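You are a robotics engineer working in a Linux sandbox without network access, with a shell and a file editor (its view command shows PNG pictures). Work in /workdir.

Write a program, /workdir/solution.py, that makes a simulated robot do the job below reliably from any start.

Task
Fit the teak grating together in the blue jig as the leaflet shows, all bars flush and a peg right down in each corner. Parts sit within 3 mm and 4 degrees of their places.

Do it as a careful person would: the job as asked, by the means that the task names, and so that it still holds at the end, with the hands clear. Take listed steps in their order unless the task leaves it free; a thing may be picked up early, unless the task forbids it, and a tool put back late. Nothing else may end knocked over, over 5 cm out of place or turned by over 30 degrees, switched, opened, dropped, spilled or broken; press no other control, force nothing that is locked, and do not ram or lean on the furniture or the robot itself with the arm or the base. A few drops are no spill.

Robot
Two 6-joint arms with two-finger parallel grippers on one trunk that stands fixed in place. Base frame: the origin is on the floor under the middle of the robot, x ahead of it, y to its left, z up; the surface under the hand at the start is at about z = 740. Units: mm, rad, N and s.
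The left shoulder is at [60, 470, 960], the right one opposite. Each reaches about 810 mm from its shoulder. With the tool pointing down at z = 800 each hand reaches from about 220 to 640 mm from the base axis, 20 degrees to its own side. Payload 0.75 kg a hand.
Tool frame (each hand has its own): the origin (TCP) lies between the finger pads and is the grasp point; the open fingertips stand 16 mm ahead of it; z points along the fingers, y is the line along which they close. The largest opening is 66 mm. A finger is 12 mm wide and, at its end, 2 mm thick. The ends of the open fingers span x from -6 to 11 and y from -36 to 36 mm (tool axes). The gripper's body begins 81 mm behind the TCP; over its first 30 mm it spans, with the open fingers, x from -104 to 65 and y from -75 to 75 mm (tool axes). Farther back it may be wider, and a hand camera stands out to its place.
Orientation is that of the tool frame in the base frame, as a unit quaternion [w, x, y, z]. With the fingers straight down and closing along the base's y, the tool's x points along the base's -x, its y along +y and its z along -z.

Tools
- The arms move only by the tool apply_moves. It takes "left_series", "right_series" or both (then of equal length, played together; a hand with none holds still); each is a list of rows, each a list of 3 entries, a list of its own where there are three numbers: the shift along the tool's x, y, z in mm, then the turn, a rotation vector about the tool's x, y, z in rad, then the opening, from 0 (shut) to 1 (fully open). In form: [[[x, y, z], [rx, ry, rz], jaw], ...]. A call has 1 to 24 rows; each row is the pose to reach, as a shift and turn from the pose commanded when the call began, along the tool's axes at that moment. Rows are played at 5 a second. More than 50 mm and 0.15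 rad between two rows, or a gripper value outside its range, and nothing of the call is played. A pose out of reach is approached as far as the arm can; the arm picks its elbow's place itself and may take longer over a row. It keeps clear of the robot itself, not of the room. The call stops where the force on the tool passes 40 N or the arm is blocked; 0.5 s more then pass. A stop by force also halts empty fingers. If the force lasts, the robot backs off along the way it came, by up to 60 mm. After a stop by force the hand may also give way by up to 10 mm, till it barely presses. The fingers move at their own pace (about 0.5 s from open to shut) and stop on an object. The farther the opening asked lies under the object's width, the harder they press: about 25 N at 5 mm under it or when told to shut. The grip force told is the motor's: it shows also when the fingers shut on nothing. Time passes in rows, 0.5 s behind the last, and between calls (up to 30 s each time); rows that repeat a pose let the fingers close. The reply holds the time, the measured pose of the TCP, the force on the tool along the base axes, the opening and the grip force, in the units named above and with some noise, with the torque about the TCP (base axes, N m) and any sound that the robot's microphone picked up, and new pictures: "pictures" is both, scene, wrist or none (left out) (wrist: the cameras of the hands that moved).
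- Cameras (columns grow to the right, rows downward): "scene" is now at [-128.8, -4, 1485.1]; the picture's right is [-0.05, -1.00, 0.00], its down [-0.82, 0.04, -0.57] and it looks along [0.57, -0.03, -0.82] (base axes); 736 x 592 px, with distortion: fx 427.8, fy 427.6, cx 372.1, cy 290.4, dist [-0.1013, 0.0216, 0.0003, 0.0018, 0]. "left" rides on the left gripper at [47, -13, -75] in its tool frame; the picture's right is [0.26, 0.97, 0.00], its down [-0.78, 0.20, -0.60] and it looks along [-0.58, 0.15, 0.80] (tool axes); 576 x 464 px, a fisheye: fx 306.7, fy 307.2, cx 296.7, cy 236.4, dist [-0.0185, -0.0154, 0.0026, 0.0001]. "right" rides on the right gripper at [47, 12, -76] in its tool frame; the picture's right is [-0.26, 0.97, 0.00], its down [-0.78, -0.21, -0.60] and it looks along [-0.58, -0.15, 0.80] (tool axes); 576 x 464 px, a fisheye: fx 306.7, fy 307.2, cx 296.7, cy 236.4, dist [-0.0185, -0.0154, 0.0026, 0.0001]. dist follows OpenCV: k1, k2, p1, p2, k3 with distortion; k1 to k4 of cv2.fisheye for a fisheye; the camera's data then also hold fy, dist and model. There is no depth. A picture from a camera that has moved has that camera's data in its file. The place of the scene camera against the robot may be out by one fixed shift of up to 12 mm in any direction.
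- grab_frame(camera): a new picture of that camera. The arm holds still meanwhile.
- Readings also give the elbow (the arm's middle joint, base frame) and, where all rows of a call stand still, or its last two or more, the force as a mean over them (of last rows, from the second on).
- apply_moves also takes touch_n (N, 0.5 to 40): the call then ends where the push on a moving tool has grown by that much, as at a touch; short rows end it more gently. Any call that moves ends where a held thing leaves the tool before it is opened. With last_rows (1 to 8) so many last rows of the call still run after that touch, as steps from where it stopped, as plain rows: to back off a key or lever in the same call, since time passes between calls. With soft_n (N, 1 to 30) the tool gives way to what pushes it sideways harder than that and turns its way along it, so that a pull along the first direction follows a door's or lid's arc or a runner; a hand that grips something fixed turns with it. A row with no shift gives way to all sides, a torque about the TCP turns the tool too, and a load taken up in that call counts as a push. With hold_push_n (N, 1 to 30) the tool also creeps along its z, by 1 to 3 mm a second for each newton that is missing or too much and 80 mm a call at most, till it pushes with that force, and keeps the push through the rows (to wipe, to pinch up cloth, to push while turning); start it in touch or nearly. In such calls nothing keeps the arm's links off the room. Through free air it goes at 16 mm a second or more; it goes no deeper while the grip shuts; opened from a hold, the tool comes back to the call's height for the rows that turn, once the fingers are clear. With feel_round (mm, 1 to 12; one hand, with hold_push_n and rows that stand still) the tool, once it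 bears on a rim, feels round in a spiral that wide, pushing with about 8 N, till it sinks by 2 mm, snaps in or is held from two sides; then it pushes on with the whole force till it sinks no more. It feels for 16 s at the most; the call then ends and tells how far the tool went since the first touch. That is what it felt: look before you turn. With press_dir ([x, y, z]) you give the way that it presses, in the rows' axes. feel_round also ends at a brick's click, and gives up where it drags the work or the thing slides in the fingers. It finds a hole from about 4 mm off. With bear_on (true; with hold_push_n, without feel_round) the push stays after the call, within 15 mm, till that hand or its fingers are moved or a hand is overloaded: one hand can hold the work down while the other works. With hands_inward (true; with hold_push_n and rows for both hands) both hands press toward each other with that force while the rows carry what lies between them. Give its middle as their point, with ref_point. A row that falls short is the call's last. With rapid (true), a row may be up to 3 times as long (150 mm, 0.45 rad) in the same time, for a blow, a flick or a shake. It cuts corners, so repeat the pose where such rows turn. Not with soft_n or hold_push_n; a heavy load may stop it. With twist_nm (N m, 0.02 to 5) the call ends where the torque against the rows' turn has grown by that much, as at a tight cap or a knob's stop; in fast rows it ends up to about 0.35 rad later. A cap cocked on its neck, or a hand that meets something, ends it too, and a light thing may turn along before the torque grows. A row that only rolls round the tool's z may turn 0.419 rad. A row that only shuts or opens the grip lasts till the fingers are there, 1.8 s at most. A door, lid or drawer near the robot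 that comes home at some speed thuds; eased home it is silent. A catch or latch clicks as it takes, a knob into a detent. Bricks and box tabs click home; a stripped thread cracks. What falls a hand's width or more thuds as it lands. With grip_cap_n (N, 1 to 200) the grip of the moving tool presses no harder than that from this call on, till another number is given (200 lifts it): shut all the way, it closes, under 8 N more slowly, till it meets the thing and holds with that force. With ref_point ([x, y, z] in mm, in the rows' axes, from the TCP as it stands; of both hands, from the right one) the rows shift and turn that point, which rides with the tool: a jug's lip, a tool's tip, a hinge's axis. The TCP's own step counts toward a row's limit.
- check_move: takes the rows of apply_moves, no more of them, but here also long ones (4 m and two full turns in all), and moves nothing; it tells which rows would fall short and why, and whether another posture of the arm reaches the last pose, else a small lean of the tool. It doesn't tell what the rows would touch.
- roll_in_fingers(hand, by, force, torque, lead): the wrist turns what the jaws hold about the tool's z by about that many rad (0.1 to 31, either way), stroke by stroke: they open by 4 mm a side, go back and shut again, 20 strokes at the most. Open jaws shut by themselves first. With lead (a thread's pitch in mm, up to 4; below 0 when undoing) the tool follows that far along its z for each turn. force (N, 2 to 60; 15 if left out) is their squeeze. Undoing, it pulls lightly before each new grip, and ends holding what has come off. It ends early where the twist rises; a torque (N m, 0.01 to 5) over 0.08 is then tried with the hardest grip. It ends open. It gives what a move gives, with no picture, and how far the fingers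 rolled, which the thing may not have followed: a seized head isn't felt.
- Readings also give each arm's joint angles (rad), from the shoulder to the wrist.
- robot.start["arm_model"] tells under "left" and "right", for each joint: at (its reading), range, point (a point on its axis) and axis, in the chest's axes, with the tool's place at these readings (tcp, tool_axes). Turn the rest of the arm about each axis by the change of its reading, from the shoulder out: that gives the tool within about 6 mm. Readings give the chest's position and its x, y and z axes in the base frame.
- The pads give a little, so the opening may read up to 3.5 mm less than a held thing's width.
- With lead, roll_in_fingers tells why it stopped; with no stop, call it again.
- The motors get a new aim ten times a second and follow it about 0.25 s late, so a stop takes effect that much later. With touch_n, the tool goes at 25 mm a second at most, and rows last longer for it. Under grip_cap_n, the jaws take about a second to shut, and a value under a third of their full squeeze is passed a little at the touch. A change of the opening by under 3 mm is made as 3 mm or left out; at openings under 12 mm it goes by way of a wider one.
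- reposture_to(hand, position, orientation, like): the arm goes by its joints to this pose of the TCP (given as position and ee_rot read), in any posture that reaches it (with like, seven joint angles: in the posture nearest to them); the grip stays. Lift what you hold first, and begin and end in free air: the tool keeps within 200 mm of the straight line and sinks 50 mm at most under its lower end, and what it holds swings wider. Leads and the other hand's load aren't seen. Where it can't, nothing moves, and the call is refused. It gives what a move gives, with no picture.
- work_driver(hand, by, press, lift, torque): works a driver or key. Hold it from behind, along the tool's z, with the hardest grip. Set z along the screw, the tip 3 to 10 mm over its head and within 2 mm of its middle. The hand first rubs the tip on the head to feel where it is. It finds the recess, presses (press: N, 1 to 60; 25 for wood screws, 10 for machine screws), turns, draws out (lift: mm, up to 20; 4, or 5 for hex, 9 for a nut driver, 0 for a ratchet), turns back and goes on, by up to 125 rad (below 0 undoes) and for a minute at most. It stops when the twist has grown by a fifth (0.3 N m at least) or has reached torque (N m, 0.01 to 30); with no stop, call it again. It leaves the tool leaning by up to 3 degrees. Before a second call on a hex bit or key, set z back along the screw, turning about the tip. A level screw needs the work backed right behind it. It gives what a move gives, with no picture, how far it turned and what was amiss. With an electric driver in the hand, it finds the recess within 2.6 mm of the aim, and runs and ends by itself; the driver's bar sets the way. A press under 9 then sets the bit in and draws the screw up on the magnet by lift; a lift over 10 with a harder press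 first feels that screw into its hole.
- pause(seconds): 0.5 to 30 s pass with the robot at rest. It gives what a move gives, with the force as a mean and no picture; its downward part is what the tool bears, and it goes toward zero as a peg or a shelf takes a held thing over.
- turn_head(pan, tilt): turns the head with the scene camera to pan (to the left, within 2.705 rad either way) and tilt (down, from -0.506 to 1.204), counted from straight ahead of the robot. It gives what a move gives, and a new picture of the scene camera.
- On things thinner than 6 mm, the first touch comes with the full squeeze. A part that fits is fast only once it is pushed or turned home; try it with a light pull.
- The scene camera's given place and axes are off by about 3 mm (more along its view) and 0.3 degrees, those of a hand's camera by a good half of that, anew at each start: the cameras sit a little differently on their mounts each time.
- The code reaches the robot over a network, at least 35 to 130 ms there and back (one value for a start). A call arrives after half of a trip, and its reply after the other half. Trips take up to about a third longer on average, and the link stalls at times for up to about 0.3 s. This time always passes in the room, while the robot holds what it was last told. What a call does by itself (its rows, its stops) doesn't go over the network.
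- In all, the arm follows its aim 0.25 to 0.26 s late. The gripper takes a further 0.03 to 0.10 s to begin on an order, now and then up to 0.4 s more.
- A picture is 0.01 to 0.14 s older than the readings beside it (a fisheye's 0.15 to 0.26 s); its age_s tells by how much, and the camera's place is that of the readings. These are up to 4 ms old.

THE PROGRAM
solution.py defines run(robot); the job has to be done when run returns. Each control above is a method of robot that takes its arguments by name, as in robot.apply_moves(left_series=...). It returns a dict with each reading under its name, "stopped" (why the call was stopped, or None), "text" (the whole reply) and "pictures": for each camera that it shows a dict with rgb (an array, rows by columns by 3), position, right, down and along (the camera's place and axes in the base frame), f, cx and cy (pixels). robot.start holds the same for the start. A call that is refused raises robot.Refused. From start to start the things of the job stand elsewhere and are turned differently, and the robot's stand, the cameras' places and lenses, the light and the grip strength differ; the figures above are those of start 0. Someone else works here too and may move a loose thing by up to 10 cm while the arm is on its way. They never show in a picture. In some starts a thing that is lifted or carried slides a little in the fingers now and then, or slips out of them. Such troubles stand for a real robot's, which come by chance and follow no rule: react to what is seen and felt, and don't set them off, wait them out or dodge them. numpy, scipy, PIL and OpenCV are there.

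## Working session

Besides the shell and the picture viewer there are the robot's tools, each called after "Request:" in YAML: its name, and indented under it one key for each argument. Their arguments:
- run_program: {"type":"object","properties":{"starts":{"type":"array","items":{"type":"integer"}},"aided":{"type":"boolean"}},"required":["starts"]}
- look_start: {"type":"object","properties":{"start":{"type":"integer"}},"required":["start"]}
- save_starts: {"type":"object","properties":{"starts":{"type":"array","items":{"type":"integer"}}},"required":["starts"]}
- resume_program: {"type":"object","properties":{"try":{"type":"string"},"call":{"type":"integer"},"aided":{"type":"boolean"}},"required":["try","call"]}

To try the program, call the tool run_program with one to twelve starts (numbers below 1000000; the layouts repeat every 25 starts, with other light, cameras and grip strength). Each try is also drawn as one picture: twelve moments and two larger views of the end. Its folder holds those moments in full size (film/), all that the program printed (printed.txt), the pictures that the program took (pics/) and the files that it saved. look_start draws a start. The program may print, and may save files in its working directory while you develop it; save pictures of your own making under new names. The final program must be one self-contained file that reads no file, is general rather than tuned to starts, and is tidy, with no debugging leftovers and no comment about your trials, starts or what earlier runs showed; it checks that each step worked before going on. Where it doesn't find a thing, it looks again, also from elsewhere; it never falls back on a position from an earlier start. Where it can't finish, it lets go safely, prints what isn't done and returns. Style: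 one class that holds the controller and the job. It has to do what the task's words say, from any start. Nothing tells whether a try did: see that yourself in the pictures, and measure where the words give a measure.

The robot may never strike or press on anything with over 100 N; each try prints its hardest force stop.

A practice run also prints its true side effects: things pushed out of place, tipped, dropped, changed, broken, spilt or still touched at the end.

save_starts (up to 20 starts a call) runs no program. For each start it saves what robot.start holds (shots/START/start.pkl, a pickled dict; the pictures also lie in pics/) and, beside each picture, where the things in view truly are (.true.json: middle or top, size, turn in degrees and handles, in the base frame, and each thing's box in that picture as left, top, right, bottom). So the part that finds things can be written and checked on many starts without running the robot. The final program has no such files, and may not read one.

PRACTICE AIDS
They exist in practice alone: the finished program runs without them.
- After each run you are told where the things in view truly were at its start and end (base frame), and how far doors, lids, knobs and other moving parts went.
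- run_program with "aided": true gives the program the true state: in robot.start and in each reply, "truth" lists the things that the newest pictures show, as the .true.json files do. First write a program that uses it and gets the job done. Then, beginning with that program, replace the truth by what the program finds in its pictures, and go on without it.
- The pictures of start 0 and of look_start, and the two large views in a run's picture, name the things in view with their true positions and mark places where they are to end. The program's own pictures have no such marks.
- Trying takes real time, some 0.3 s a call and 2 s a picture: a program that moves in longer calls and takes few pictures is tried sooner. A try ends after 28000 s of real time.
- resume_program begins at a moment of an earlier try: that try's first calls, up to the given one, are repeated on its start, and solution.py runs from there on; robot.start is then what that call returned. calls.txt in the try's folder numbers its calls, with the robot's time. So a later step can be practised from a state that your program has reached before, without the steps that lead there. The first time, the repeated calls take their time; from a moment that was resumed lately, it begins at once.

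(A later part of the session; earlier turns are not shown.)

```bash
cd /workdir; cat src/c_vision.py src/d_search.py
```

```text
# ---------------------------------------------------------------------------- pictures

POSE_SPREAD = np.array([0.7, 0.7, 0.7, 0.003, 0.003, 0.003])  # of a calibrated hand camera
COARSE, MEDIUM, FINE = (24, 16, 10, 6, 4, 3), (12, 8, 5, 3, 3), (6, 4, 3)  # pixels to seek edges in


def make_view(picture):
    """A picture with its lens and pose, and how far each pixel lies from the black robot."""
    rgb = picture["rgb"].astype(np.float32)
    smooth = cv2.GaussianBlur(rgb, (0, 0), 1.2)
    red, green, blue = np.moveaxis(smooth, 2, 0)
    value = smooth.max(2)
    dark = (value < 0.36 * np.percentile(value, 85)) & (red < 1.22 * green + 2) & (blue < 1.45 * red + 4)
    dark = cv2.morphologyEx(dark.astype(np.uint8), cv2.MORPH_OPEN, np.ones((7, 7), np.uint8))
    pose = shift(*picture["position"])
    axes = np.array([picture["right"], picture["down"], picture["along"]], float).T
    pose[:3, :3] = Rotation.from_matrix(axes).as_matrix()
    return Record(rgb=rgb, pose=pose, fisheye=picture["model"] == "fisheye",
                  focal=np.array([picture["f"], picture["fy"]]), dist=np.array(picture["dist"], float),
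                  centre=np.array([picture["cx"], picture["cy"]]),
                  clear=cv2.distanceTransform(np.pad(1 - dark, 1), cv2.DIST_L2, 3)[1:-1, 1:-1])


def project(view, points):
    """Pixels of points in the base frame; what lies behind the camera lands far outside."""
    local, k = carry(inverse(view.pose), points), view.dist
    if view.fisheye:
        radius = np.maximum(np.hypot(local[..., 0], local[..., 1]), 1e-9)
        angle = np.arctan2(radius, local[..., 2])
        bent = angle * np.polyval([*k[::-1], 1], np.minimum(angle ** 2, 2))
        return local[..., :2] * (bent / radius)[..., None] * view.focal + view.centre
    x, y = np.moveaxis(local[..., :2] / np.maximum(local[..., 2:], 1e-3), -1, 0)
    r2 = np.minimum(x * x + y * y, 3)
    gain = np.polyval([k[4], k[1], k[0], 1], r2)
    return np.stack([x * gain + 2 * k[2] * x * y + k[3] * (r2 + 2 * x * x),
                     y * gain + 2 * k[3] * x * y + k[2] * (r2 + 2 * y * y)], -1) * view.focal + view.centre


def rays(view, pixels):
    """Directions in the base frame through a list of pixels."""
    flat = (pixels - view.centre) / view.focal
    if view.fisheye:
        angle = bent = np.linalg.norm(flat, axis=1, keepdims=True)
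        for _ in range(6):
            angle = bent / np.polyval([*view.dist[::-1], 1], np.minimum(angle ** 2, 2))
        local = np.c_[unit(flat) * np.sin(angle), np.cos(angle)]
    else:
        flat = cv2.undistortPoints(flat[:, None], np.eye(3), view.dist)[:, 0]
        local = unit(np.c_[flat, np.ones(len(flat))])
    return local @ view.pose[:3, :3].T


def sample(image, pixels):
    """The image at a two-dimensional array of pixels; zero outside it."""
    return cv2.remap(image, np.clip(pixels, -9, 9999).astype(np.float32), None, cv2.INTER_LINEAR)


def chroma(rgb):
    logs = np.log(rgb + 6)
    return logs[..., ::2] - logs[..., 1:2]


def cast(scene, origin, directions):
    """Range, material, index and levelness of what each ray meets first; else the pale table."""
    nearest, level = np.full(len(directions), np.inf), np.ones(len(directions))
    material, index = np.full(len(directions), PALE), np.full(len(directions), -1)
    for i, item in enumerate(scene):
        axes = item.pose[:3, :3] @ item.model.axes.T
        slabs = item.model.slabs - (origin - item.pose[:3, 3]) @ axes
        rate = 1 / (directions @ axes + 1e-12)
        a, b = slabs[:, 0].min(0) * rate, slabs[:, 1].max(0) * rate
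        near = np.flatnonzero(np.maximum(np.minimum(a, b).max(1), 0) < np.maximum(a, b).min(1))
        a, b = slabs[:, 0] * rate[near, None], slabs[:, 1] * rate[near, None]
        faces = np.minimum(a, b)
        enter, leave = faces.max(2), np.maximum(a, b).min(2)
        enter[(enter >= leave) | (enter <= 0)] = np.inf
        hit = np.flatnonzero(enter.min(1) < nearest[near])
        ray, first = near[hit], enter[hit].argmin(1)
        nearest[ray], material[ray], index[ray] = enter[hit, first], item.model.materials[first], i
        level[ray] = abs(axes[2, faces[hit, first].argmax(1)])
    return nearest, material, index, level


def outline(view, scene, item, spacing, shading=True):
    """Points on the item's edges where the camera should see another material or a side in shade."""
    shape, eye = item.model, carry(inverse(item.pose), view.pose[:3, 3])
    facing = np.einsum("ejk,ek->ej", shape.normals, eye - shape.edges[:, 0]) > 0
    upward, shading = shape.normals @ item.pose[2, :3], shading and shape.materials[0] == TEAK
    crease = shading & facing.all(1) & (upward.max(1) > 0.6) & (upward.min(1) < 0.4)
    outward = (shape.normals * np.where(crease[:, None] & (upward > 0.6), -1, 1)[..., None]).sum(1)
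    edge = np.flatnonzero((facing[:, 0] != facing[:, 1]) | crease)
    a, b = shape.edges[edge, 0], shape.edges[edge, 1]
    closest = np.linalg.norm(np.array([a, b, (a + b) / 2]) - eye, axis=2).min(0)
    counts = np.round(np.linalg.norm(b - a, axis=1) / closest * view.focal[0] / spacing).astype(int)
    if not counts.any():
        return None
    edge, a, b = (np.repeat(values, counts, 0) for values in (edge, a, b))
    local = a + (b - a) * np.concatenate([(np.arange(n) + 0.5) / n for n in counts if n])[:, None]
    pixel, ahead, outside = project(view, carry(item.pose, np.array(
        [local, local + 0.5 * unit(b - a), local + 0.3 * outward[edge]])))
    normal = unit((ahead - pixel)[:, ::-1] * [1, -1])
    normal *= np.sign(((outside - pixel) * normal).sum(1))[:, None]
    distance = np.linalg.norm(local - eye, axis=1)
    own, spans = shape.edge_material[edge], (local @ shape.axes.T)[:, None]
    within = ((spans > shape.slabs[:, 0] - 0.01) & (spans < shape.slabs[:, 1] + 0.01)).all(2)
    seam = (within & (shape.materials == own[:, None])).sum(1) > 1
    keep = ~seam & (sample(view.clear, pixel[None])[0] > 4)
    keep &= np.linalg.norm(ahead - pixel, axis=1) * distance > 0.1 * view.focal[0]
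    if not keep.any():
        return None
    own, local, pixel, normal, distance = (v[keep] for v in (own, local, pixel, normal, distance))
    probes = rays(view, np.concatenate([pixel + step * normal for step in (2.2, 3.8, -2.2)]))
    ranges, material, index, level = (v.reshape(3, -1) for v in cast(scene, view.pose[:3, 3], probes))
    me = [other is item for other in scene].index(True)
    shaded = shading & (material[0] == own) & (level[:2].max(0) < 0.4) & (level[2] > 0.6)
    keep = (shaded | (material[0] != own)) & (material[1] == material[0]) & (material[2] == own) & (index[2] == me)
    keep &= (ranges[0] > distance - np.where(index[0] == me, 8, 2)) & (ranges[2] > distance - 25)
    if not keep.any():
        return None
    contrast = CHROMA[own] - CHROMA[material[0]]
    weights = contrast @ [[1, -1, 0], [0, -1, 1]] / ((contrast ** 2).sum(1)[:, None] + 1e-9)
    weights[shaded] = 1 / (3 * SHADE)
    return Record(view=view, item=item, local=local[keep], pixel=pixel[keep], normal=normal[keep],
                  weights=weights[keep], shaded=shaded[keep], lit=level[2, keep] > 0.6,
                  under_hand=distance[keep] < 130)


def steepest(profiles):
    """Where each profile rises most, in samples from its middle."""
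    rise = np.diff(profiles, axis=1)
    rise = np.maximum(rise - 0.25 * rise.max(1, keepdims=True), 0) + 1e-9
    return rise @ (np.arange(rise.shape[1]) - (rise.shape[1] - 1) / 2) / rise.sum(1)


def seek_edges(contour, reach):
    """Looks across each contour point for the expected change of colour."""
    view, steps, rows = contour.view, np.arange(-reach - 4, reach + 5), np.arange(len(contour.pixel))
    lines = contour.pixel[:, None] + steps[:, None] * contour.normal[:, None]
    along = (contour.normal[:, ::-1] * [-1, 1])[:, None]
    colours = sum(sample(view.rgb, lines + k * along) for k in (-1.2, 0, 1.2)) / 3
    free = sample(view.clear, lines) > 2
    likeness = np.einsum("nsk,nk->ns", np.log(colours + 6), contour.weights)

    def at(values, k):
        return values[:, 4 + k:len(steps) - 4 + k]
    change = sum(at(likeness, -k) - at(likeness, k) for k in (1, 2, 3)) / 3
    change *= at(free, -3) & at(free, 0) & at(free, 3)
    either = contour.shaded & contour.under_hand  # in the hand's shadow a top may be the darker face
    change[either] = abs(change[either])
    best = (np.minimum(change, 1 + 0.2 * change) * (1 - 0.35 * (steps[4:-4] / reach) ** 2)).argmax(1)
    near = colours[rows[:, None], best[:, None] + np.arange(1, 8)]
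    inner, outer = unit(near[:, :2].mean(1)), unit(near[:, -2:].mean(1))
    alike = (inner * outer).sum(1)[:, None]
    telling = np.where(contour.lit[:, None], outer * alike - inner, outer - inner * alike)
    telling[contour.shaded] = (near[:, -1] - near[:, 0])[contour.shaded]
    offset = best - reach + steepest(np.einsum("nsk,nk->ns", near, telling))
    contour.found = (change[rows, best] > 0.33) & (best > 0) & (best < 2 * reach)
    contour.seen = contour.pixel + contour.normal * offset[:, None]


def misfit(view, points, normals, seen):
    """Pixel error across each edge, and its change with a move of the edge's point."""
    pixels = project(view, points + np.r_[np.zeros((1, 3)), 0.05 * np.eye(3)][:, None])
    across = (pixels * normals).sum(2)
    return (seen * normals).sum(1) - across[0], (across[1:] - across[0]).T / 0.05


def twist_gradient(frame, points, gradient):
    """Turns a gradient for moves of points into one for a twist of the frame they ride on."""
    gradient = gradient @ frame[:3, :3]
    return np.c_[gradient, np.cross(carry(inverse(frame), points), gradient)]


def freedom(item, spread, frame=None):
    """Lets a fit move the item (or the view) by a twist of the frame, with that prior spread."""
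    covariance = np.diag(np.square(spread)) if np.ndim(spread) == 1 else spread
    return Record(item=item, start=item.pose, frame=item.pose if frame is None else frame,
                  prior=np.linalg.inv(covariance + 1e-10 * np.eye(6)), twist=np.zeros(6))


def resting(item, slide, spin):
    """The freedom of a thing that rests on a level surface."""
    return freedom(item, [slide, slide, 0, 0, 0, spin], shift(*item.pose[:3, 3]))


def fit(views, scene, items, freedoms, reaches):
    """Moves what is free until the items' outlines lie on the pictures' edges.

    Each item is told how many of its contour points are in sight and how many were met.
    Returns the information that the pictures hold on the twists.
    """
    twists = np.concatenate([free.twist for free in freedoms])
    prior = np.zeros((len(twists), len(twists)))
    for k, free in enumerate(freedoms):
        prior[6 * k:6 * k + 6, 6 * k:6 * k + 6] = free.prior
    information = 0 * prior
    for reach in reaches:
        contours = [outline(view, scene, item, 4 if reach < 6 else 6, reach <= 12)
                    for view in views for item in items]
        contours = [contour for contour in contours if contour]
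        for contour in contours:
            seek_edges(contour, reach)
        for sharpness in (1, 1.5, 2.5):
            scale = max(0.5, reach / 3 / sharpness)
            information, pull = 0 * prior, -prior @ twists
            for item in items:
                item.in_sight = item.met = 0
            for contour in contours:
                view, points = contour.view, carry(contour.item.pose, contour.local)
                error, gradient = misfit(view, points, contour.normal, contour.seen)
                rows = np.zeros((len(error), len(twists)))
                for k, free in enumerate(freedoms):
                    if free.item is view or free.item is contour.item:
                        rows[:, 6 * k:6 * k + 6] = twist_gradient(
                            free.frame, points, -gradient if free.item is view else gradient)
                weight = contour.found / (1 + (error / scale) ** 2) ** 2 / (2 * scale) ** 2
                information += rows.T @ (rows * weight[:, None])
                pull += rows.T @ (weight * error)
                contour.item.in_sight += len(error)
                contour.item.met += int((contour.found & (abs(error) < 1.3)).sum())
            twists += np.linalg.solve(information + prior, pull)
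            for free, twist in zip(freedoms, twists.reshape(-1, 6)):
                free.item.pose = free.frame @ from_twist(twist) @ inverse(free.frame) @ free.start
    return information


def refine(views, known, free, reaches):
    """Fits one thing to several pictures, each of whose cameras may be a little out."""
    views = [Record(**vars(view)) for view in views]
    cameras = [freedom(view, 1.5 * POSE_SPREAD) for view in views] if len(views) > 1 else []
    fit(views, known + [free.item], [free.item], [free] + cameras, reaches)
    return free.item


def agreement(item):
    """Share of the item's expected contour that the last fit met."""
    return item.met / (item.in_sight + 5)


def convincing(item):
    return item.met > max(0.7 * item.in_sight - 5, 12)


def fit_mount(picture, nominal, opening):
    """The hand camera's pose in the tool frame, from the outline of the open fingers."""
    view, lines = make_view(picture), []
    for s in (-1, 1):
        far, near = np.array([[x, s * (opening / 2 + 0.07), FINGER_TIP] for x in (-1.43, 8.4)])
        lines += [(far, [-0.356, 0.097 * s, -1], 2, 26, [-1, -3 * s, 0]),
                  (far, [1, 0, 0], 2, 8, [0, -s, 1]),
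                  (near + [0, 2.09 * s, 0], [0.2, 0.432 * s, -1], 2, 26, [1, s, 0.5])]
    points, tangents, outward = np.concatenate(
        [[[start + t * np.array(way), way, out] for t in np.linspace(first, last, 8)]
         for start, way, first, last, out in lines]).transpose(1, 0, 2)
    grey, rows = view.rgb.mean(2), np.arange(len(points))
    prior, twist = np.diag([1.5 ** -2] * 3 + [0.003 ** -2] * 3), np.zeros(6)
    view.pose = nominal
    for reach in (20, 16, 12, 8, 6, 4, 3, 3):
        pixel, ahead, outside = project(view, np.array(
            [points, points + 0.3 * tangents, points + 0.2 * outward]))
        normal = unit((ahead - pixel)[:, ::-1] * [1, -1])
        normal *= np.sign(((outside - pixel) * normal).sum(1))[:, None]
        shades = sample(grey, pixel[:, None] + np.arange(-reach - 3, reach + 4)[:, None] * normal[:, None])
        rise = np.log((shades[:, 5:-1] + 10) / (shades[:, 1:-5] + 10))
        best = rise.argmax(1)
        offset = best - reach + steepest(shades[rows[:, None], best[:, None] + np.arange(7)])
        error, gradient = misfit(view, points, normal, pixel + normal * offset[:, None])
        gradient = twist_gradient(nominal, points, -gradient)
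        weight = 4 * (rise.max(1) > 0.6) / (1 + (error / max(0.5, reach / 3)) ** 2) ** 2
        twist += np.linalg.solve(gradient.T @ (gradient * weight[:, None]) + prior,
                                 gradient.T @ (weight * error) - prior @ twist)
        view.pose = nominal @ from_twist(twist)
    return view.pose, np.mean(abs(error) < 1)


# ---------------------------------------------------------------------------- searching the table

CELL = 2.0
GRID_START = np.array([150.0, -760.0])
GRID = np.stack(np.meshgrid(np.arange(400), np.arange(760), indexing="ij"), -1) * CELL + GRID_START


def from_above(view, image, z):
    """The image laid onto the table's grid at height z; rows run along x, columns along y."""
    return sample(image, project(view, np.dstack([GRID, np.broadcast_to(z, GRID.shape[:2])])))


def likeness(view, material):
    """Per pixel 0 for the pale table and 1 for the material, whatever the colour cast."""
    colours = chroma(cv2.GaussianBlur(view.rgb, (0, 0), 0.6))
    bright = view.rgb[..., 1] > np.percentile(view.rgb[..., 1], 75)
    contrast = CHROMA[material] - CHROMA[PALE]
    share = (colours - np.median(colours[bright], axis=0)) @ contrast / (contrast @ contrast)
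    return np.where(view.clear > 1, share, 0).astype(np.float32)


def find_jig(view):
    blue = (from_above(view, likeness(view, BLUE), TABLE + PLATE) > 0.55).astype(np.uint8)
    blue = cv2.morphologyEx(blue, cv2.MORPH_OPEN, np.ones((3, 3), np.uint8))
    _, labels, stats, _ = cv2.connectedComponentsWithStats(blue)
    for label in 1 + np.argsort(-stats[1:, cv2.CC_STAT_AREA])[:3]:
        centre, size, angle = cv2.minAreaRect(GRID[labels == label].astype(np.float32))
        yaw = np.radians(angle + 90 * (size[0] < size[1])) % np.pi
        jig = thing("jig", shift(*centre, TABLE) @ turn(2, yaw))
        fit([view], [jig], [jig], [resting(jig, 20, 0.1)], (8, 5, 3, 3))
        if jig.met > 30 and agreement(jig) > 0.5:
            return jig
    return None


def find_leaflet(view, jig):
    """A box that fills the room of the white leaflet, which leans back behind the jig."""
    offset = GRID - jig.pose[:2, 3]
    white = from_above(view, likeness(view, BLUE), TABLE) > 0.2
    white &= (offset[..., 0] > 135) & (abs(offset[..., 1]) < 450)
    white = cv2.morphologyEx(white.astype(np.uint8), cv2.MORPH_OPEN, np.ones((5, 5), np.uint8))
    count, labels, stats, _ = cv2.connectedComponentsWithStats(white)
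    if count < 2 or stats[1:, cv2.CC_STAT_AREA].max() < 3000:
        return shift(*jig.pose[:3, 3] + [140, 0, 0]) @ turn(1, 0.5) @ shift(100, 0, 120), np.array([100, 260, 220])
    white = labels == 1 + stats[1:, cv2.CC_STAT_AREA].argmax()
    columns = np.flatnonzero(white.any(0))
    front = GRID[white.argmax(0)[columns], columns]
    slope = np.median(front[20:, 0] - front[:-20, 0]) / (20 * CELL)
    depth = front[:, 0] - slope * front[:, 1]
    ends = front[abs(depth - np.median(depth)) < 12][[0, -1]]
    face = shift(*ends.mean(0), TABLE) @ turn(2, -np.arctan(slope)) @ turn(1, 0.5)
    return face @ shift(100, 0, 120), np.array([100, np.linalg.norm(ends[1] - ends[0]) / 2 + 15, 220])


def oblongs(evidence, sizes, turns, least):
    """Places where an oblong of one of the sizes stands out: score, size and pose, best first."""
    side, found = int(np.hypot(*evidence.shape)), []
    for yaw in np.arange(turns) * np.pi / turns:
        # The map is turned so that an oblong of this heading runs along its columns.
        axes = turn(2, yaw)[:2, :2]
        origin = np.array(evidence.shape) / 2 - axes @ [side / 2, side / 2]
        turned = cv2.warpAffine(evidence, np.c_[axes[::-1, ::-1], origin[::-1]], (side, side),
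                                flags=cv2.INTER_LINEAR | cv2.WARP_INVERSE_MAP)
        for size in sizes:
            length, width = (int(extent / CELL) | 1 for extent in size)
            strip, cap = (cv2.blur(np.maximum(turned, 0), shape) for shape in ((3, length), (width, 3)))
            rim = sum(np.roll(strip, s * (width // 2 + 4), 1) + np.roll(cap, s * (length // 2 + 4), 0)
                      for s in (-1, 1))
            score = cv2.blur(turned, (width, length)) - 0.35 * rim
            peaks = (score > least) & (score == cv2.dilate(score, np.ones((11, 7), np.uint8)))
            found += [(score[tuple(cell)], size,
                       shift(*GRID_START + CELL * (origin + axes @ cell)) @ turn(2, yaw))
                      for cell in np.argwhere(peaks)]
    return sorted(found, key=lambda match: -match[0])


def surface(known, points):
    """Height of the table, or of the known things on it, at the points (x, y)."""
    eye, flat = np.array([500, 0, 1e6]), points.reshape(-1, 2)
    directions = unit(np.c_[flat, np.full(len(flat), TABLE)] - eye)
    heights = eye[2] + cast(known, eye, directions)[0] * directions[:, 2]
    return np.maximum(heights, TABLE).reshape(points.shape[:-1])


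def settled(kind, place, known):
    """The plane on which a bar would come to rest if let down at that place."""
    reach, slopes = MODELS[kind].half[0] - 3, np.linspace(-0.4, 0.4, 81)
    along = np.linspace(-reach, reach, 61)
    heights = surface(known, place[:2, 3] + along[:, None] * place[:2, 0])
    middles = (heights - slopes[:, None] * along).max(1)
    return shift(z=middles.min()) @ place @ turn(1, -np.arctan(slopes[middles.argmin()]))


def overlaps(item, others):
    """Whether much of the item's long axis runs through the others."""
    axis = np.eye(3)[item.model.half.argmax()] * (item.model.half - 4)
    spine = carry(item.pose, np.linspace(-1, 1, 31)[:, None] * axis)
    return np.mean(gaps(spine, boxes_of(others), -np.inf) < 1) > 0.3


def teak_marks(view, known):
    """Per pixel: how surely it shows no teak, and how surely teak of no known thing."""
    teak = np.clip(2.5 * (likeness(view, TEAK) - 0.15), 0, 1)
    pixels = np.indices(teak.shape)[::-1].reshape(2, -1).T.astype(float)
    expected = (cast(known, view.pose[:3, 3], rays(view, pixels))[1] == TEAK).reshape(teak.shape)
    expected = cv2.dilate(expected.astype(np.uint8), np.ones((7, 7) if view.fisheye else (3, 3)))
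    return np.dstack([(1 - teak) * (view.clear > 2), teak * (1 - expected)]).astype(np.float32)


def fit_bar(views, kinds, place, known):
    """The bar, of whichever kind and on whichever face, that best fits at about that place."""
    guesses, several = [], len(views) > 1
    level, tilting = [6, 6, 0, 0, 0, 0.04], [6, 6, 5, 0.25, 0.05, 0.04]
    trials = [(level, 0, 0, 0)] + [(tilting, 0, sink, cant) for sink in (0, 8) for cant in (0, 0.5)]
    trials += [(tilting, slide, 0, 0) for slide in (-14, 14, -28, 28)]
    for spread, slide, sink, cant in trials if several else trials[:1]:
        plane = shift(z=-sink) @ settled(kinds[0], place @ shift(slide), known)
        for kind, roll in product(kinds, cant + np.arange(4 if several else 1)):
            bar = thing(kind, lying(kind, plane, roll))
            free = freedom(bar, spread, bar.pose @ turn(0, -roll * np.pi / 2))
            guesses.append(refine(views, known, free, COARSE[1:] if several else (4, 3, 3)))
        if max(map(agreement, guesses)) > 0.82 or max(bar.met for bar in guesses) < 30:
            break
    return max(guesses, key=agreement)


def find_bars(views, kinds, known):
    """Finds bars of these kinds, best match first.

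    One view serves for bars upright on the table; several also tell how they lie, and on what.
    """
    marks, layers, floor = [teak_marks(view, known) for view in views], [], surface(known, GRID)
    several = len(views) > 1
    for z in TABLE + np.arange(7, 57 if several else 15, 7):
        none, new = np.max([from_above(view, mark, z) for view, mark in zip(views, marks)], 0).transpose(2, 0, 1)
        none = np.maximum(none, z < floor)
        layers.append((1 - none) * new - 0.3 * several * none)
    teak = np.minimum(layers[1:], layers[:-1]).max(0)
    if several:
        teak *= np.min([np.linalg.norm(GRID - view.pose[:2, 3], axis=2) for view in views], axis=0) < 340
    bars, left, failures = [], list(kinds), []
    for _, (length, _), place in oblongs(teak, {(2 * MODELS[kind].half[0], 22) for kind in kinds}, 60,
                                         0.12 if several else 0.25):
        wanted = [kind for kind in sorted(set(left)) if 2 * MODELS[kind].half[0] == length]
        middle = place[:2, 3] + np.linspace(-80, 80, 9)[:, None] * place[:2, 0]
        fresh = len(failures) < 8 and all(abs(middle - other).max() > 9 for other in failures)
        if wanted and fresh and np.mean(surface(bars, middle) > TABLE + 1) < 0.3:
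            bar = fit_bar(views, wanted, place, known + bars)
            if bar.met > 20 * len(views) and agreement(bar) > 0.55 + 0.1 * several and not overlaps(bar, known + bars):
                bars.append(bar)
                left.remove(bar.kind)
            else:
                failures.append(middle)
    return bars


def oak_marks(view):
    """Per pixel up to 1 where a small thing is yellower than its surroundings, but not teak."""
    oak, teak = likeness(view, OAK), likeness(view, TEAK)
    reddish = cv2.dilate((teak > 0.15 + 0.42 * np.maximum(oak, 0)).astype(np.uint8), np.ones((3, 3)))
    ground = cv2.medianBlur((np.clip(oak + 1, 0.9, 2) * 120).astype(np.uint8), 61) / 120 - 1
    return (np.clip(2.5 * (oak - np.minimum(ground, 0.4)), 0, 1) * (1 - reddish)).astype(np.float32)


def peg_guesses(views, floor):
    """Poses of pegs that might stand or lie on the floor, from where the views agree on oak."""
    levels = []
    for z in (floor + height for height in (PEG_RADIUS, PEG_LENGTH / 2, PEG_LENGTH - 4)):
        total, weights = 0, 0.02
        for view in views:
            seen = from_above(view, np.dstack([oak_marks(view), (view.clear > 2).astype(np.float32)]), z)
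            offset = np.linalg.norm(GRID - view.pose[:2, 3], axis=2)
            weight = seen[..., 1] * (150 / np.hypot(offset, view.pose[2, 3] - z)) ** 2
            total, weights = total + weight * np.sqrt(seen[..., 0]), weights + weight
        levels.append(((total / weights) ** 2).astype(np.float32))
    return ([place @ shift(z=PEG_LENGTH / 2) for _, _, place
             in oblongs(np.minimum(levels[1], levels[2]), [(6, 6)], 1, 0.3)[:8]]
            + [place @ shift(z=PEG_RADIUS) @ turn(1, np.pi / 2) for _, _, place
               in oblongs(levels[0], [(26, 6)], 18, 0.3)[:12]])


def find_pegs(views, known):
    """Finds pegs on the table, in the rack or on the known things, best match first."""
    poses = [shift(z=TABLE) @ pose for pose in peg_guesses(views, TABLE)]
    poses += [shift(z=floor) @ pose for pose in peg_guesses(views, surface(known, GRID))
              for floor in surface(known, pose[None, :2, 3]) if floor > TABLE + 1]
    guesses, pegs = [thing("peg", pose) for pose in poses], []
    for peg in guesses:
        nearest = sorted(views, key=lambda view: np.linalg.norm(view.pose[:3, 3] - peg.pose[:3, 3]))
        refine(nearest[:4], known, resting(peg, 2.5, 0.1), (5, 3, 3))
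    for peg in sorted(guesses, key=agreement, reverse=True):
        if agreement(peg) > 0.4 and not overlaps(peg, [k for k in known if k.kind != "jig"] + pegs):
            pegs.append(peg)
    return pegs


# ---------------------------------------------------------------------------- keeping clear


def boxes_of(items):
    """Pose and half size of a box round each solid of the items."""
    boxes = []
    for item in items:
        if item.kind == "peg":
            boxes.append((item.pose, item.model.half))
        else:
            boxes += [(item.pose @ shift(*(low + high) / 2), (high - low) / 2)
                      for low, high in item.model.slabs]
    return boxes


def gaps(points, boxes, floor=TABLE):
    """Distance of each point from the nearest box or the floor; negative inside."""
    nearest = points[:, 2] - floor
    middle = points.mean(0)
    extent = np.linalg.norm(points - middle, axis=1).max() + 40
    for pose, half in boxes:
        if (abs((middle - pose[:3, 3]) @ pose[:3, :3]) - half).max() < extent:
            nearest = np.minimum(nearest, (abs((points - pose[:3, 3]) @ pose[:3, :3]) - half).max(1))
    return nearest


def cage(low, high, spacing):
    """Points on the surface of a box."""
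    ticks = [np.linspace(a, b, int(np.ceil((b - a) / spacing)) + 1) for a, b in zip(low, high)]
    points = np.array(list(product(*ticks)))
    return points[((points == low) | (points == high)).any(1)]


HAND_BODY = np.concatenate([cage((-30, -75, -105), (30, 75, -80), 15),
                            cage((30, -25, -98), (66, 25, -70), 12),
                            cage((-105, -22, -140), (-50, 22, -103), 20),
                            cage((-40, -40, -230), (40, 40, -105), 40)])
ROBOT_BODY = [(shift(0, 0, 700), np.array([178, 640, 150]))]
ROBOT_BODY += [(shift(*shoulder(side)), np.array([90, 90, 110])) for side in (1, -1)]


def finger_points(opening):
    """Points on both fingers, in the tool frame."""
    return np.array([[x, s * (opening / 2 + y), FINGER_TIP - t]
                     for t in (0, 4, 8, 13, 19, 26, 34, 43, 52, 62, 72, 85) for s in (-1, 1)
                     for x in np.linspace(-1.5 - 0.4 * t, 8.5 + 0.25 * t, 2 + t // 14)
                     for y in (0, min(2.1 + 0.43 * t, 28))])


def stance(side, pose):
    """A pose as the wrist's bearing, range and height, and the hand's yaw, pitch and lean."""
    wrist = pose[:3, 3] - HAND * pose[:3, 2] - shoulder(side)
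    yaw, lean, pitch = Rotation.from_matrix((pose @ hand_down(0))[:3, :3]).as_euler("ZXY")
    yaw = (yaw - heading(wrist) + np.pi) % (2 * np.pi) - np.pi
    return np.array([heading(wrist), np.hypot(*wrist[:2]), wrist[2], yaw, -pitch, lean])


def from_stance(side, bearing, distance, height, yaw, pitch, lean):
    wrist = shoulder(side) + [distance * np.cos(bearing), distance * np.sin(bearing), height]
    return shift(*wrist) @ hand_down(bearing + yaw, pitch, lean) @ shift(z=HAND)


def route(side, start, goal, rise, retreat, lead):
    """Poses from start to goal that keep a load level, arched up and toward the shoulder.

    lead is the share of the way that is covered while the hand rises, and while it sinks.
    """
    first, last, arch = stance(side, start), stance(side, goal), np.array([0, -retreat, rise, 0, 0, 0])
    corners = [first, first + lead * (last - first) + arch, last - lead * (last - first) + arch, last]
    poses = []
    for a, b in zip(corners, corners[1:]):
        length = np.linalg.norm(from_stance(side, *b)[:3, 3] - from_stance(side, *a)[:3, 3])
        bearing, _, _, yaw, pitch, lean = b - a
        count = int(max(length / 28, (abs(bearing + yaw) + np.hypot(pitch, lean)) / 0.085, abs(yaw) / 0.12)) + 1
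        poses += [from_stance(side, *point) for point in np.linspace(a, b, count + 1)[1:]]
    return poses
```

```bash
cd /workdir; cat src/d_zgrips.py src/e_arm.py
```

```text
# ---------------------------------------------------------------------------- grips

TIP = shift(3.5, 0, FINGER_TIP)
TIP_CORNER = shift(8.4, 0, FINGER_TIP)  # the lowest point of a hand that is pitched forward
TIPPING_LEAN = 0.92  # as far as the hand's body lets it lean over the table
LEANS = [0.0] + [s * lean for lean in (0.18, 0.34, 0.45) for s in (1, -1)]


def grip(hand, width, play, cost, face=np.eye(4), leans=(0.0,)):
    """face: the level frame, in the part, of the side it is taken from. hand: the fingertips' pose
    in that frame. play: the open fingers' room on either side."""
    return Record(pose=face @ hand @ inverse(TIP), face=face, width=width, cost=cost, leans=leans,
                  openings=(width + 2 * play, width + 5), leeway=0)


def side_grip(kind, roll, yaw, offset, pitch, cost, depth=9.5):
    """A grip across a bar that lies in that roll, offset from its middle toward the hand's camera."""
    half = MODELS[kind].half
    face = turn(0, -roll * np.pi / 2) @ turn(2, yaw) @ shift(z=half[2 - roll % 2] - 10)
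    return grip(shift(10 * pitch - offset, 0, 10 - depth + 1.5 * pitch) @ hand_down(0, pitch),
                2 * half[1 + roll % 2], 6, cost + 2 * pitch, face, LEANS)


def grips_for(kind, rolls):
    """The ways to hold a part, for a bar while it lies in these rolls; pitching the hand gains reach."""
    half = MODELS[kind].half
    if kind == "peg":
        grips = [grip(shift(z=half[2] - 9) @ hand_down(0, pitch), 2 * PEG_RADIUS, 7, 3 * abs(pitch - 0.2))
                 for pitch in (0.2, 0.35, 0.5, 0.65, 0.78, -0.78)]
        return grips + [grip(shift(x=2.5) @ hand_down(0, np.pi / 2), 2 * PEG_RADIUS, 7, 2)]
    offsets = [(100, 0.3), (50, 0), (0, 0.5)] if half[0] > 100 else [(50, 0), (0, 1.5)]
    grips = [side_grip(kind, roll, yaw, offset, pitch, cost)
             for roll in rolls for yaw in (0, np.pi)[:1 + roll % 2]
             for offset, cost in offsets for pitch in (0.05, 0.25, 0.45, 0.62, 0.75)]
    if half[0] > 100:
        grips += [grip(shift(offset, 3 * np.sin(pitch), 2 + 5 * np.sin(pitch)) @ hand_down(np.pi / 2, pitch),
                       31.2, 4.5, 4 + abs(offset) / 100 + 2 * pitch)
                  for offset in (-100, -50, 0, 50, 100) for pitch in (0.2, 0.45, 0.65, 0.8, 0.9)]
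    return grips


def odd_grips(kind):
    """Grips all along a bar, also shallow ones, for when it lies close among other things."""
    reach, solids = MODELS[kind].half[0] * 0.75, boxes_of([thing(kind, np.eye(4))])
    grips = [side_grip(kind, roll, yaw, offset, pitch, abs(offset - 20) / 40 + 9.5 - depth, depth)
             for roll in range(3) for yaw in (0, np.pi)[:1 + roll % 2] for depth in (9.5, 6.5)
             for offset in np.arange(-reach, reach, 4) for pitch in (0.05, 0.3, 0.55)]
    return [hold for hold in grips if gaps(carry(hold.pose @ TIP, np.array(
        [[0, -hold.width / 2, -3], [0, hold.width / 2, -3]])), solids, -np.inf).max() < 0.1]


def leaning(hold, lean):
    """The tool's pose in a bar that it takes with the hand leant over sideways.

    The lower finger reaches well down the bar's side; the jaws then roll the bar into line.
    """
    pivot = hold.face @ shift(y=-np.sign(lean) * hold.width / 2)
    return pivot @ shift(z=-min(12 * abs(lean), 4.5)) @ turn(0, lean) @ inverse(pivot) @ hold.pose


def roll_of(part):
    """By how many quarter turns a bar lies rolled over, either way."""
    return 0 if part.kind == "peg" else round(abs(heading(part.pose[2, [2, 1]])) / (np.pi / 2))


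def tipping(kind, plane, roll):
    """A bar on its edge, more than halfway to lying on the plane in that roll; it is held from +y."""
    edge = plane @ shift(y=-MODELS[kind].half[1 + roll % 2])
    return edge @ turn(0, np.pi / 2 - TIPPING_LEAN) @ inverse(edge) @ lying(kind, plane, roll)


def likenesses(kind):
    """The turns that leave a part looking the same."""
    if kind != "peg":
        return [np.eye(4), turn(2, np.pi)]
    return [turn(0, flip) @ turn(2, spin) for flip in (0, np.pi) for spin in np.arange(24) * np.pi / 12]


def distance_from(part, place):
    """How far the worst corner of the part lies from where it would in its place."""
    half = part.model.half * ([0, 0, 1] if part.kind == "peg" else 1)
    corners = np.array(list(product((-1, 1), repeat=3))) * half
    return min(np.linalg.norm(carry(part.pose @ like, corners) - carry(place, corners), axis=1).max()
               for like in likenesses(part.kind))


def ends(kind):
    """The points of a part that decide whether it goes into its place."""
    length, _, height = MODELS[kind].half
    if kind == "peg":
        return np.array([[0, 0, -height]])
    return np.array([[15 - length, 0, 0], [length - 15, 0, 0]])


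# ---------------------------------------------------------------------------- the job

# How far above its place a part first meets what guides it.
ENGAGEMENT = {"long frame rail": 8, "long bearer": 8, "short frame rail": 10, "cross slat": 10, "peg": 20}
TOLERANCE = 2.5  # a part counts as fitted if no corner of it is seen farther from its place
MOST_LEGS, MOST_TROUBLES = 6, 30
DRAG_PRESS = 10.0  # the soft arm is sent this far into a part to press on it with a few newtons
FREE_FALL = 5.0  # a peg is let go this far above its seat
# Offsets, away from the shoulder and across that, for attempts to seat a part. Before each
# series the part is measured anew in front of the jig.
SEAT_OFFSETS = (((0, 0), (-0.7, 0)), ((0, 0), (1.2, 0), (-1.8, 0)), ((0, 1.8), (0, -1.8), (2.5, 0), (-3, 0)))
# How far a held part can lie from its intended grip: shift and turn in the tool frame.
GRIP_SPREAD = np.array([3, 0.4, 3, 0.008, 0.05, 0.008])
JAW_PLAY = np.array([40, 0.6, 25, 0.02, 0.8, 0.02])
# Slides and pivots between the jaws from which the fit of a held part is started.
SLIDES, PIVOTS = (0, -4, 4, -8, 8, -12, 12), (-0.07, 0.07, -0.15, 0.15, -0.3, 0.3)
# Views of the jig and the pegs: aim ahead of and aside from the jig, yaw, pitch, height.
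SURVEY = ((-40, 0, 0, 0.05, 150), (-110, 150, 0.8, -0.25, 150), (0, 60, 0.7, 0.3, 85),
          (-40, 0, -0.8, 0.3, 85), (-160, 50, -0.7, -0.3, 140))
CLOSE_VIEWS = ((0.9, 0, 90), (-0.9, 0, 90), (0, 0.25, 150), (0, -0.25, 150))  # yaw, pitch, height
# Routes through free air, the flattest first: rise, retreat toward the shoulder, lead.
ARCHES = ((0, 0, 0.3), (25, 0, 0.3), (25, 50, 0.3), (60, 30, 0.3), (25, 110, 0.3), (20, 50, 0), (70, 110, 0.3),
          (40, 120, 0), (40, 180, 0.3), (120, 60, 0.3), (80, 0, 0), (120, 180, 0.3), (100, 100, 0), (60, -60, 0.3))
CLEARANCE, HOVER = 18.0, 25.0  # the room wanted on the way, and above where a part is set down
JOINT_STEP = np.array([0.1, 0.12, 0.16, 0.25, 0.2, 0.25])  # between the poses at which a route is checked
HEAD_POSES = (None, (0, 0.9), (0.4, 0.9), (-0.4, 0.9))


class GratingJob:
    """The arms' controller and the job."""

    def __init__(self, robot):
        self.robot = robot
        self.arms = [Record(name=name, side=side, jaw=FULL_OPENING, command=None, held=None,
                            lag=np.zeros((2, 6)), mount=from_twist(CAMERA_MOUNT[name]),
                            errors=np.zeros(len(CALIBRATION_SPREAD)), sightings=[],
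                            covariance=np.diag(CALIBRATION_SPREAD ** 2), correction=np.eye(4))
                     for name, side in (("left", 1), ("right", -1))]
        self.jig = self.area = self.part = None
        self.steps, self.last_seen = leaflet_steps(), {}
        self.loose, self.fitted, self.vacated, self.drags, self.leaflet = [], [], [], [], []
        self.read(robot.start)

    # ------------------------------------------------------------------------ moving

    def read(self, reply):
        self.reply = reply
        for arm in self.arms:
            w, x, y, z = reply[arm.name + "_ee_rot"]
            pose = shift(*reply[arm.name + "_position"])
            pose[:3, :3] = Rotation.from_quat([x, y, z, w]).as_matrix()
            arm.q, arm.opening = backward(arm.side, pose), reply[arm.name + "_width"]

    @staticmethod
    def tool(arm, q=None):
        """Where the tool truly is, or would be at the readings q."""
        return arm.correction @ true_forward(arm.side, arm.q if q is None else q, arm.errors)

    @staticmethod
    def joints_for(arm, pose):
        return true_backward(arm.side, inverse(arm.correction) @ pose, arm.errors)

    def other(self, arm):
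        return self.arms[arm is self.arms[0]]

    def reset_command(self, arm):
        """Makes the commanded pose known again, just where the arm stands."""
        arm.command = np.clip(arm.q + resting_lag(arm.q), JOINT_LOW, JOINT_HIGH)
        pose = forward(arm.side, arm.command)
        x, y, z, w = Rotation.from_matrix(pose[:3, :3]).as_quat().tolist()
        self.read(self.robot.reposture_to(hand=arm.name, position=pose[:3, 3].tolist(),
                                          orientation=[w, x, y, z],
                                          like=self.reply[arm.name + "_joint angles"]))

    def play(self, arm, commands, picture=False, shut_rows=0):
        """Commands the joints through these angles; False if the arm was stopped or held off."""
        rows, last = [], arm.command
        for command in (np.clip(q, JOINT_LOW, JOINT_HIGH) for q in commands):
            probe = difference(forward(arm.side, last + (command - last) / 10), forward(arm.side, last))
            count = int(max(np.linalg.norm(probe[:3]) / 4.0, np.linalg.norm(probe[3:]) / 0.012,
                            abs(command - last).max() / 0.16)) + 1
            rows += list(np.linspace(last, command, count + 1)[1:])
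            last = command
        rows += [last] * (3 if picture else 1)
        while rows:
            batch, rows = rows[:24], rows[24:]
            origin = inverse(forward(arm.side, arm.command))
            twists = [to_twist(origin @ forward(arm.side, q)).tolist() for q in batch]
            series = [[twist[:3], twist[3:], arm.jaw / FULL_OPENING * (row >= shut_rows)]
                      for row, twist in enumerate(twists)]
            self.read(self.robot.apply_moves(**{arm.name + "_series": series},
                                             pictures="wrist" if picture and not rows else "none"))
            arm.command = batch[-1]
            astray = difference(forward(arm.side, arm.q + resting_lag(arm.q)), forward(arm.side, arm.command))
            stopped = self.reply["stopped"] or np.linalg.norm(astray * np.repeat([1, 300], 3)) > 45
            if stopped:
                self.reset_command(arm)
            if arm.held:
                arm.held.pose = self.tool(arm) @ arm.grip
                if arm.opening < arm.hold.width - 5:
                    arm.held = None
                    raise RuntimeError("it slipped out of the fingers")
            if stopped:
                return False
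        return True

    def follow(self, arm, path, learn=True, **how):
        """Takes the joints' readings along the path, leading each joint by its friction."""
        commands, here = [], arm.q
        for q in path:
            moving, rising = abs(q - here) > 0.001, (q > here).astype(int)
            lag = np.where(moving, (friction_lag(q) + arm.lag)[rising, range(6)], resting_lag(q))
            if not commands and abs(here + lag - arm.command).max() > 0.015:
                commands.append(here + lag)
            commands.append(np.where(moving, q, here) + lag)
            here = np.where(moving, q, here)
        done = self.play(arm, commands, **how)
        short = np.clip(here - arm.q, -0.008, 0.008)
        arm.lag[rising[moving], moving] += 0.4 * learn * short[moving]
        return done

    def obstacles(self, without=None):
        return ROBOT_BODY + self.leaflet + boxes_of(self.scene(without))

    def ways(self, arm, goal):
        """Joint paths to the goal: arches that keep a load level, then some turned joint by joint."""
        start = self.tool(arm)
        for arch in ARCHES:
            yield [self.joints_for(arm, pose) for pose in route(arm.side, start, goal, *arch)]
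        for rise in (60, 120, 200):
            yield [self.joints_for(arm, pose) for pose in (shift(z=rise) @ start, shift(z=rise) @ goal, goal)]

    def travel(self, arm, goal, **how):
        """Moves through free air by the first way that keeps clear, with any load over the table."""
        arm.correction = np.eye(4)
        points, boxes = np.r_[finger_points(arm.opening), HAND_BODY], self.obstacles(arm.held)
        if arm.held:
            points = np.r_[points, carry(arm.grip, cage(-arm.held.model.half, arm.held.model.half, 15))]
        best, least = None, np.inf
        for way in self.ways(arm, goal):
            corners = np.r_[[arm.q], np.clip(way, JOINT_LOW, JOINT_HIGH)]
            path = np.concatenate([[arm.q]] + [np.linspace(a, b, int((abs(b - a) / JOINT_STEP).max()) + 2)[1:]
                                               for a, b in zip(corners, corners[1:])])
            tools = np.array([self.tool(arm, q) for q in path])
            rooms = np.array([gaps(carry(tool, points), boxes).min() for tool in tools])
            wanted = np.min([rooms[end] - 2 + np.linalg.norm((tools - tools[end])[:, :2, 3], axis=1) / 4
                             for end in (0, -1)], axis=0)
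            fault = max((np.minimum(wanted, CLEARANCE) - rooms).max(), 0)
            fault += 100 * max(abs(corners[1:] - way).max() - 0.02, 0) + 60 * max(0.3 - path[:, 4].min(), 0)
            fault += 3 * max(abs(np.diff(corners, axis=0)).max() - 0.5, 0)
            if arm.held:
                middles = (tools @ arm.grip)[:, :2, 3]
                fault += abs(middles - np.clip(middles, *self.area)).max() / 4
            if fault < least and rooms.min() > min(rooms[0], rooms[-1], 8) - 2:
                best, least = path[1:], fault
            if least == 0:
                break
        if best is None:
            raise RuntimeError("there is no free way for the arm")
        arm.lag[:] = 0
        if not self.follow(arm, best, **how):
            raise RuntimeError("the arm was stopped on its way")

    def park(self, arm):
        pose = shift(300, 480 * arm.side, 1020) @ hand_down(0)
        if np.linalg.norm(self.tool(arm)[:3, 3] - pose[:3, 3]) > 50:
            self.travel(arm, pose)

    # ------------------------------------------------------------------------ seeing

    def scene(self, without=None):
        return [item for item in [self.jig] + self.fitted + self.loose if item and item is not without]

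    def hand_view(self, arm):
        """A picture from the arm at rest, posed by the arm's readings."""
        if arm.name not in self.reply.get("pictures", {}):
            self.play(arm, [], picture=True)
        view = make_view(self.reply["pictures"][arm.name])
        view.pose = self.tool(arm) @ arm.mount
        return view

    @staticmethod
    def camera_model(arm, q):
        return lambda errors: true_forward(arm.side, q, errors) @ arm.mount

    def camera_freedom(self, arm, view):
        """How far the camera may lie from where the calibration has it."""
        slope = jacobian(self.camera_model(arm, arm.q), arm.errors)
        return freedom(view, slope @ arm.covariance @ slope.T + np.diag(POSE_SPREAD ** 2),
                       shift(*view.pose[:3, 3]))

    def calibrate(self, arm):
        """Fits the arm's errors to all its sightings of the jig."""
        for _ in range(3):
            normal = np.diag(CALIBRATION_SPREAD ** -2)
            pull = -normal @ arm.errors
            for q, pose, weight in arm.sightings:
                camera = self.camera_model(arm, q)
                slope = jacobian(camera, arm.errors)
                normal = normal + slope.T @ weight @ slope
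                pull = pull + slope.T @ weight @ difference(pose, camera(arm.errors))
            arm.covariance = np.linalg.inv(normal)
            arm.errors = arm.errors + arm.covariance @ pull

    def sight_jig(self, arm):
        """Finds the camera's pose from the jig and adds that to the calibration."""
        view = self.hand_view(arm)
        guess = view.pose
        for tilt in ((0, 0), (0.08, 0), (-0.08, 0), (0, 0.08), (0, -0.08)):
            view.pose = guess @ from_twist([0, 0, 0, *tilt, 0])
            reaches = (10, 6, 4, 3) if len(arm.sightings) > 2 else (30, 24, 16, 12, 8, 5, 3, 3)
            information = fit([view], self.scene(), [self.jig], [self.camera_freedom(arm, view)], reaches)
            if self.jig.met > 80 and agreement(self.jig) > 0.6:
                spread = np.linalg.inv(information + 1e-6 * np.eye(6)) + np.diag(POSE_SPREAD ** 2)
                arm.sightings.append((arm.q, view.pose, np.linalg.inv(spread)))
                self.calibrate(arm)
                return view
        return None

    def viewpoint(self, arm, target, yaw, pitch, height):
        """A tool pose in reach whose camera looks at the target; yaw counts from the arm's line."""
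        outward = unit((target - shoulder(arm.side)) * [1, 1, 0])
        pose = hand_down(heading(outward) + yaw, pitch)
        camera = pose @ arm.mount
        pose[:3, 3] = target - camera[:3, 3] + (height + camera[2, 3]) * camera[:3, 2] / camera[2, 2]
        points, boxes = np.r_[finger_points(FULL_OPENING), HAND_BODY], self.obstacles()
        for back in sorted(range(-200, 400, 10), key=abs):
            option = shift(*-back * outward) @ pose
            q = self.joints_for(arm, option)
            if slack(q) > 0.1 and abs(q[0]) < 2 and gaps(carry(option, points), boxes).min() > 15:
                return option
        return None
```

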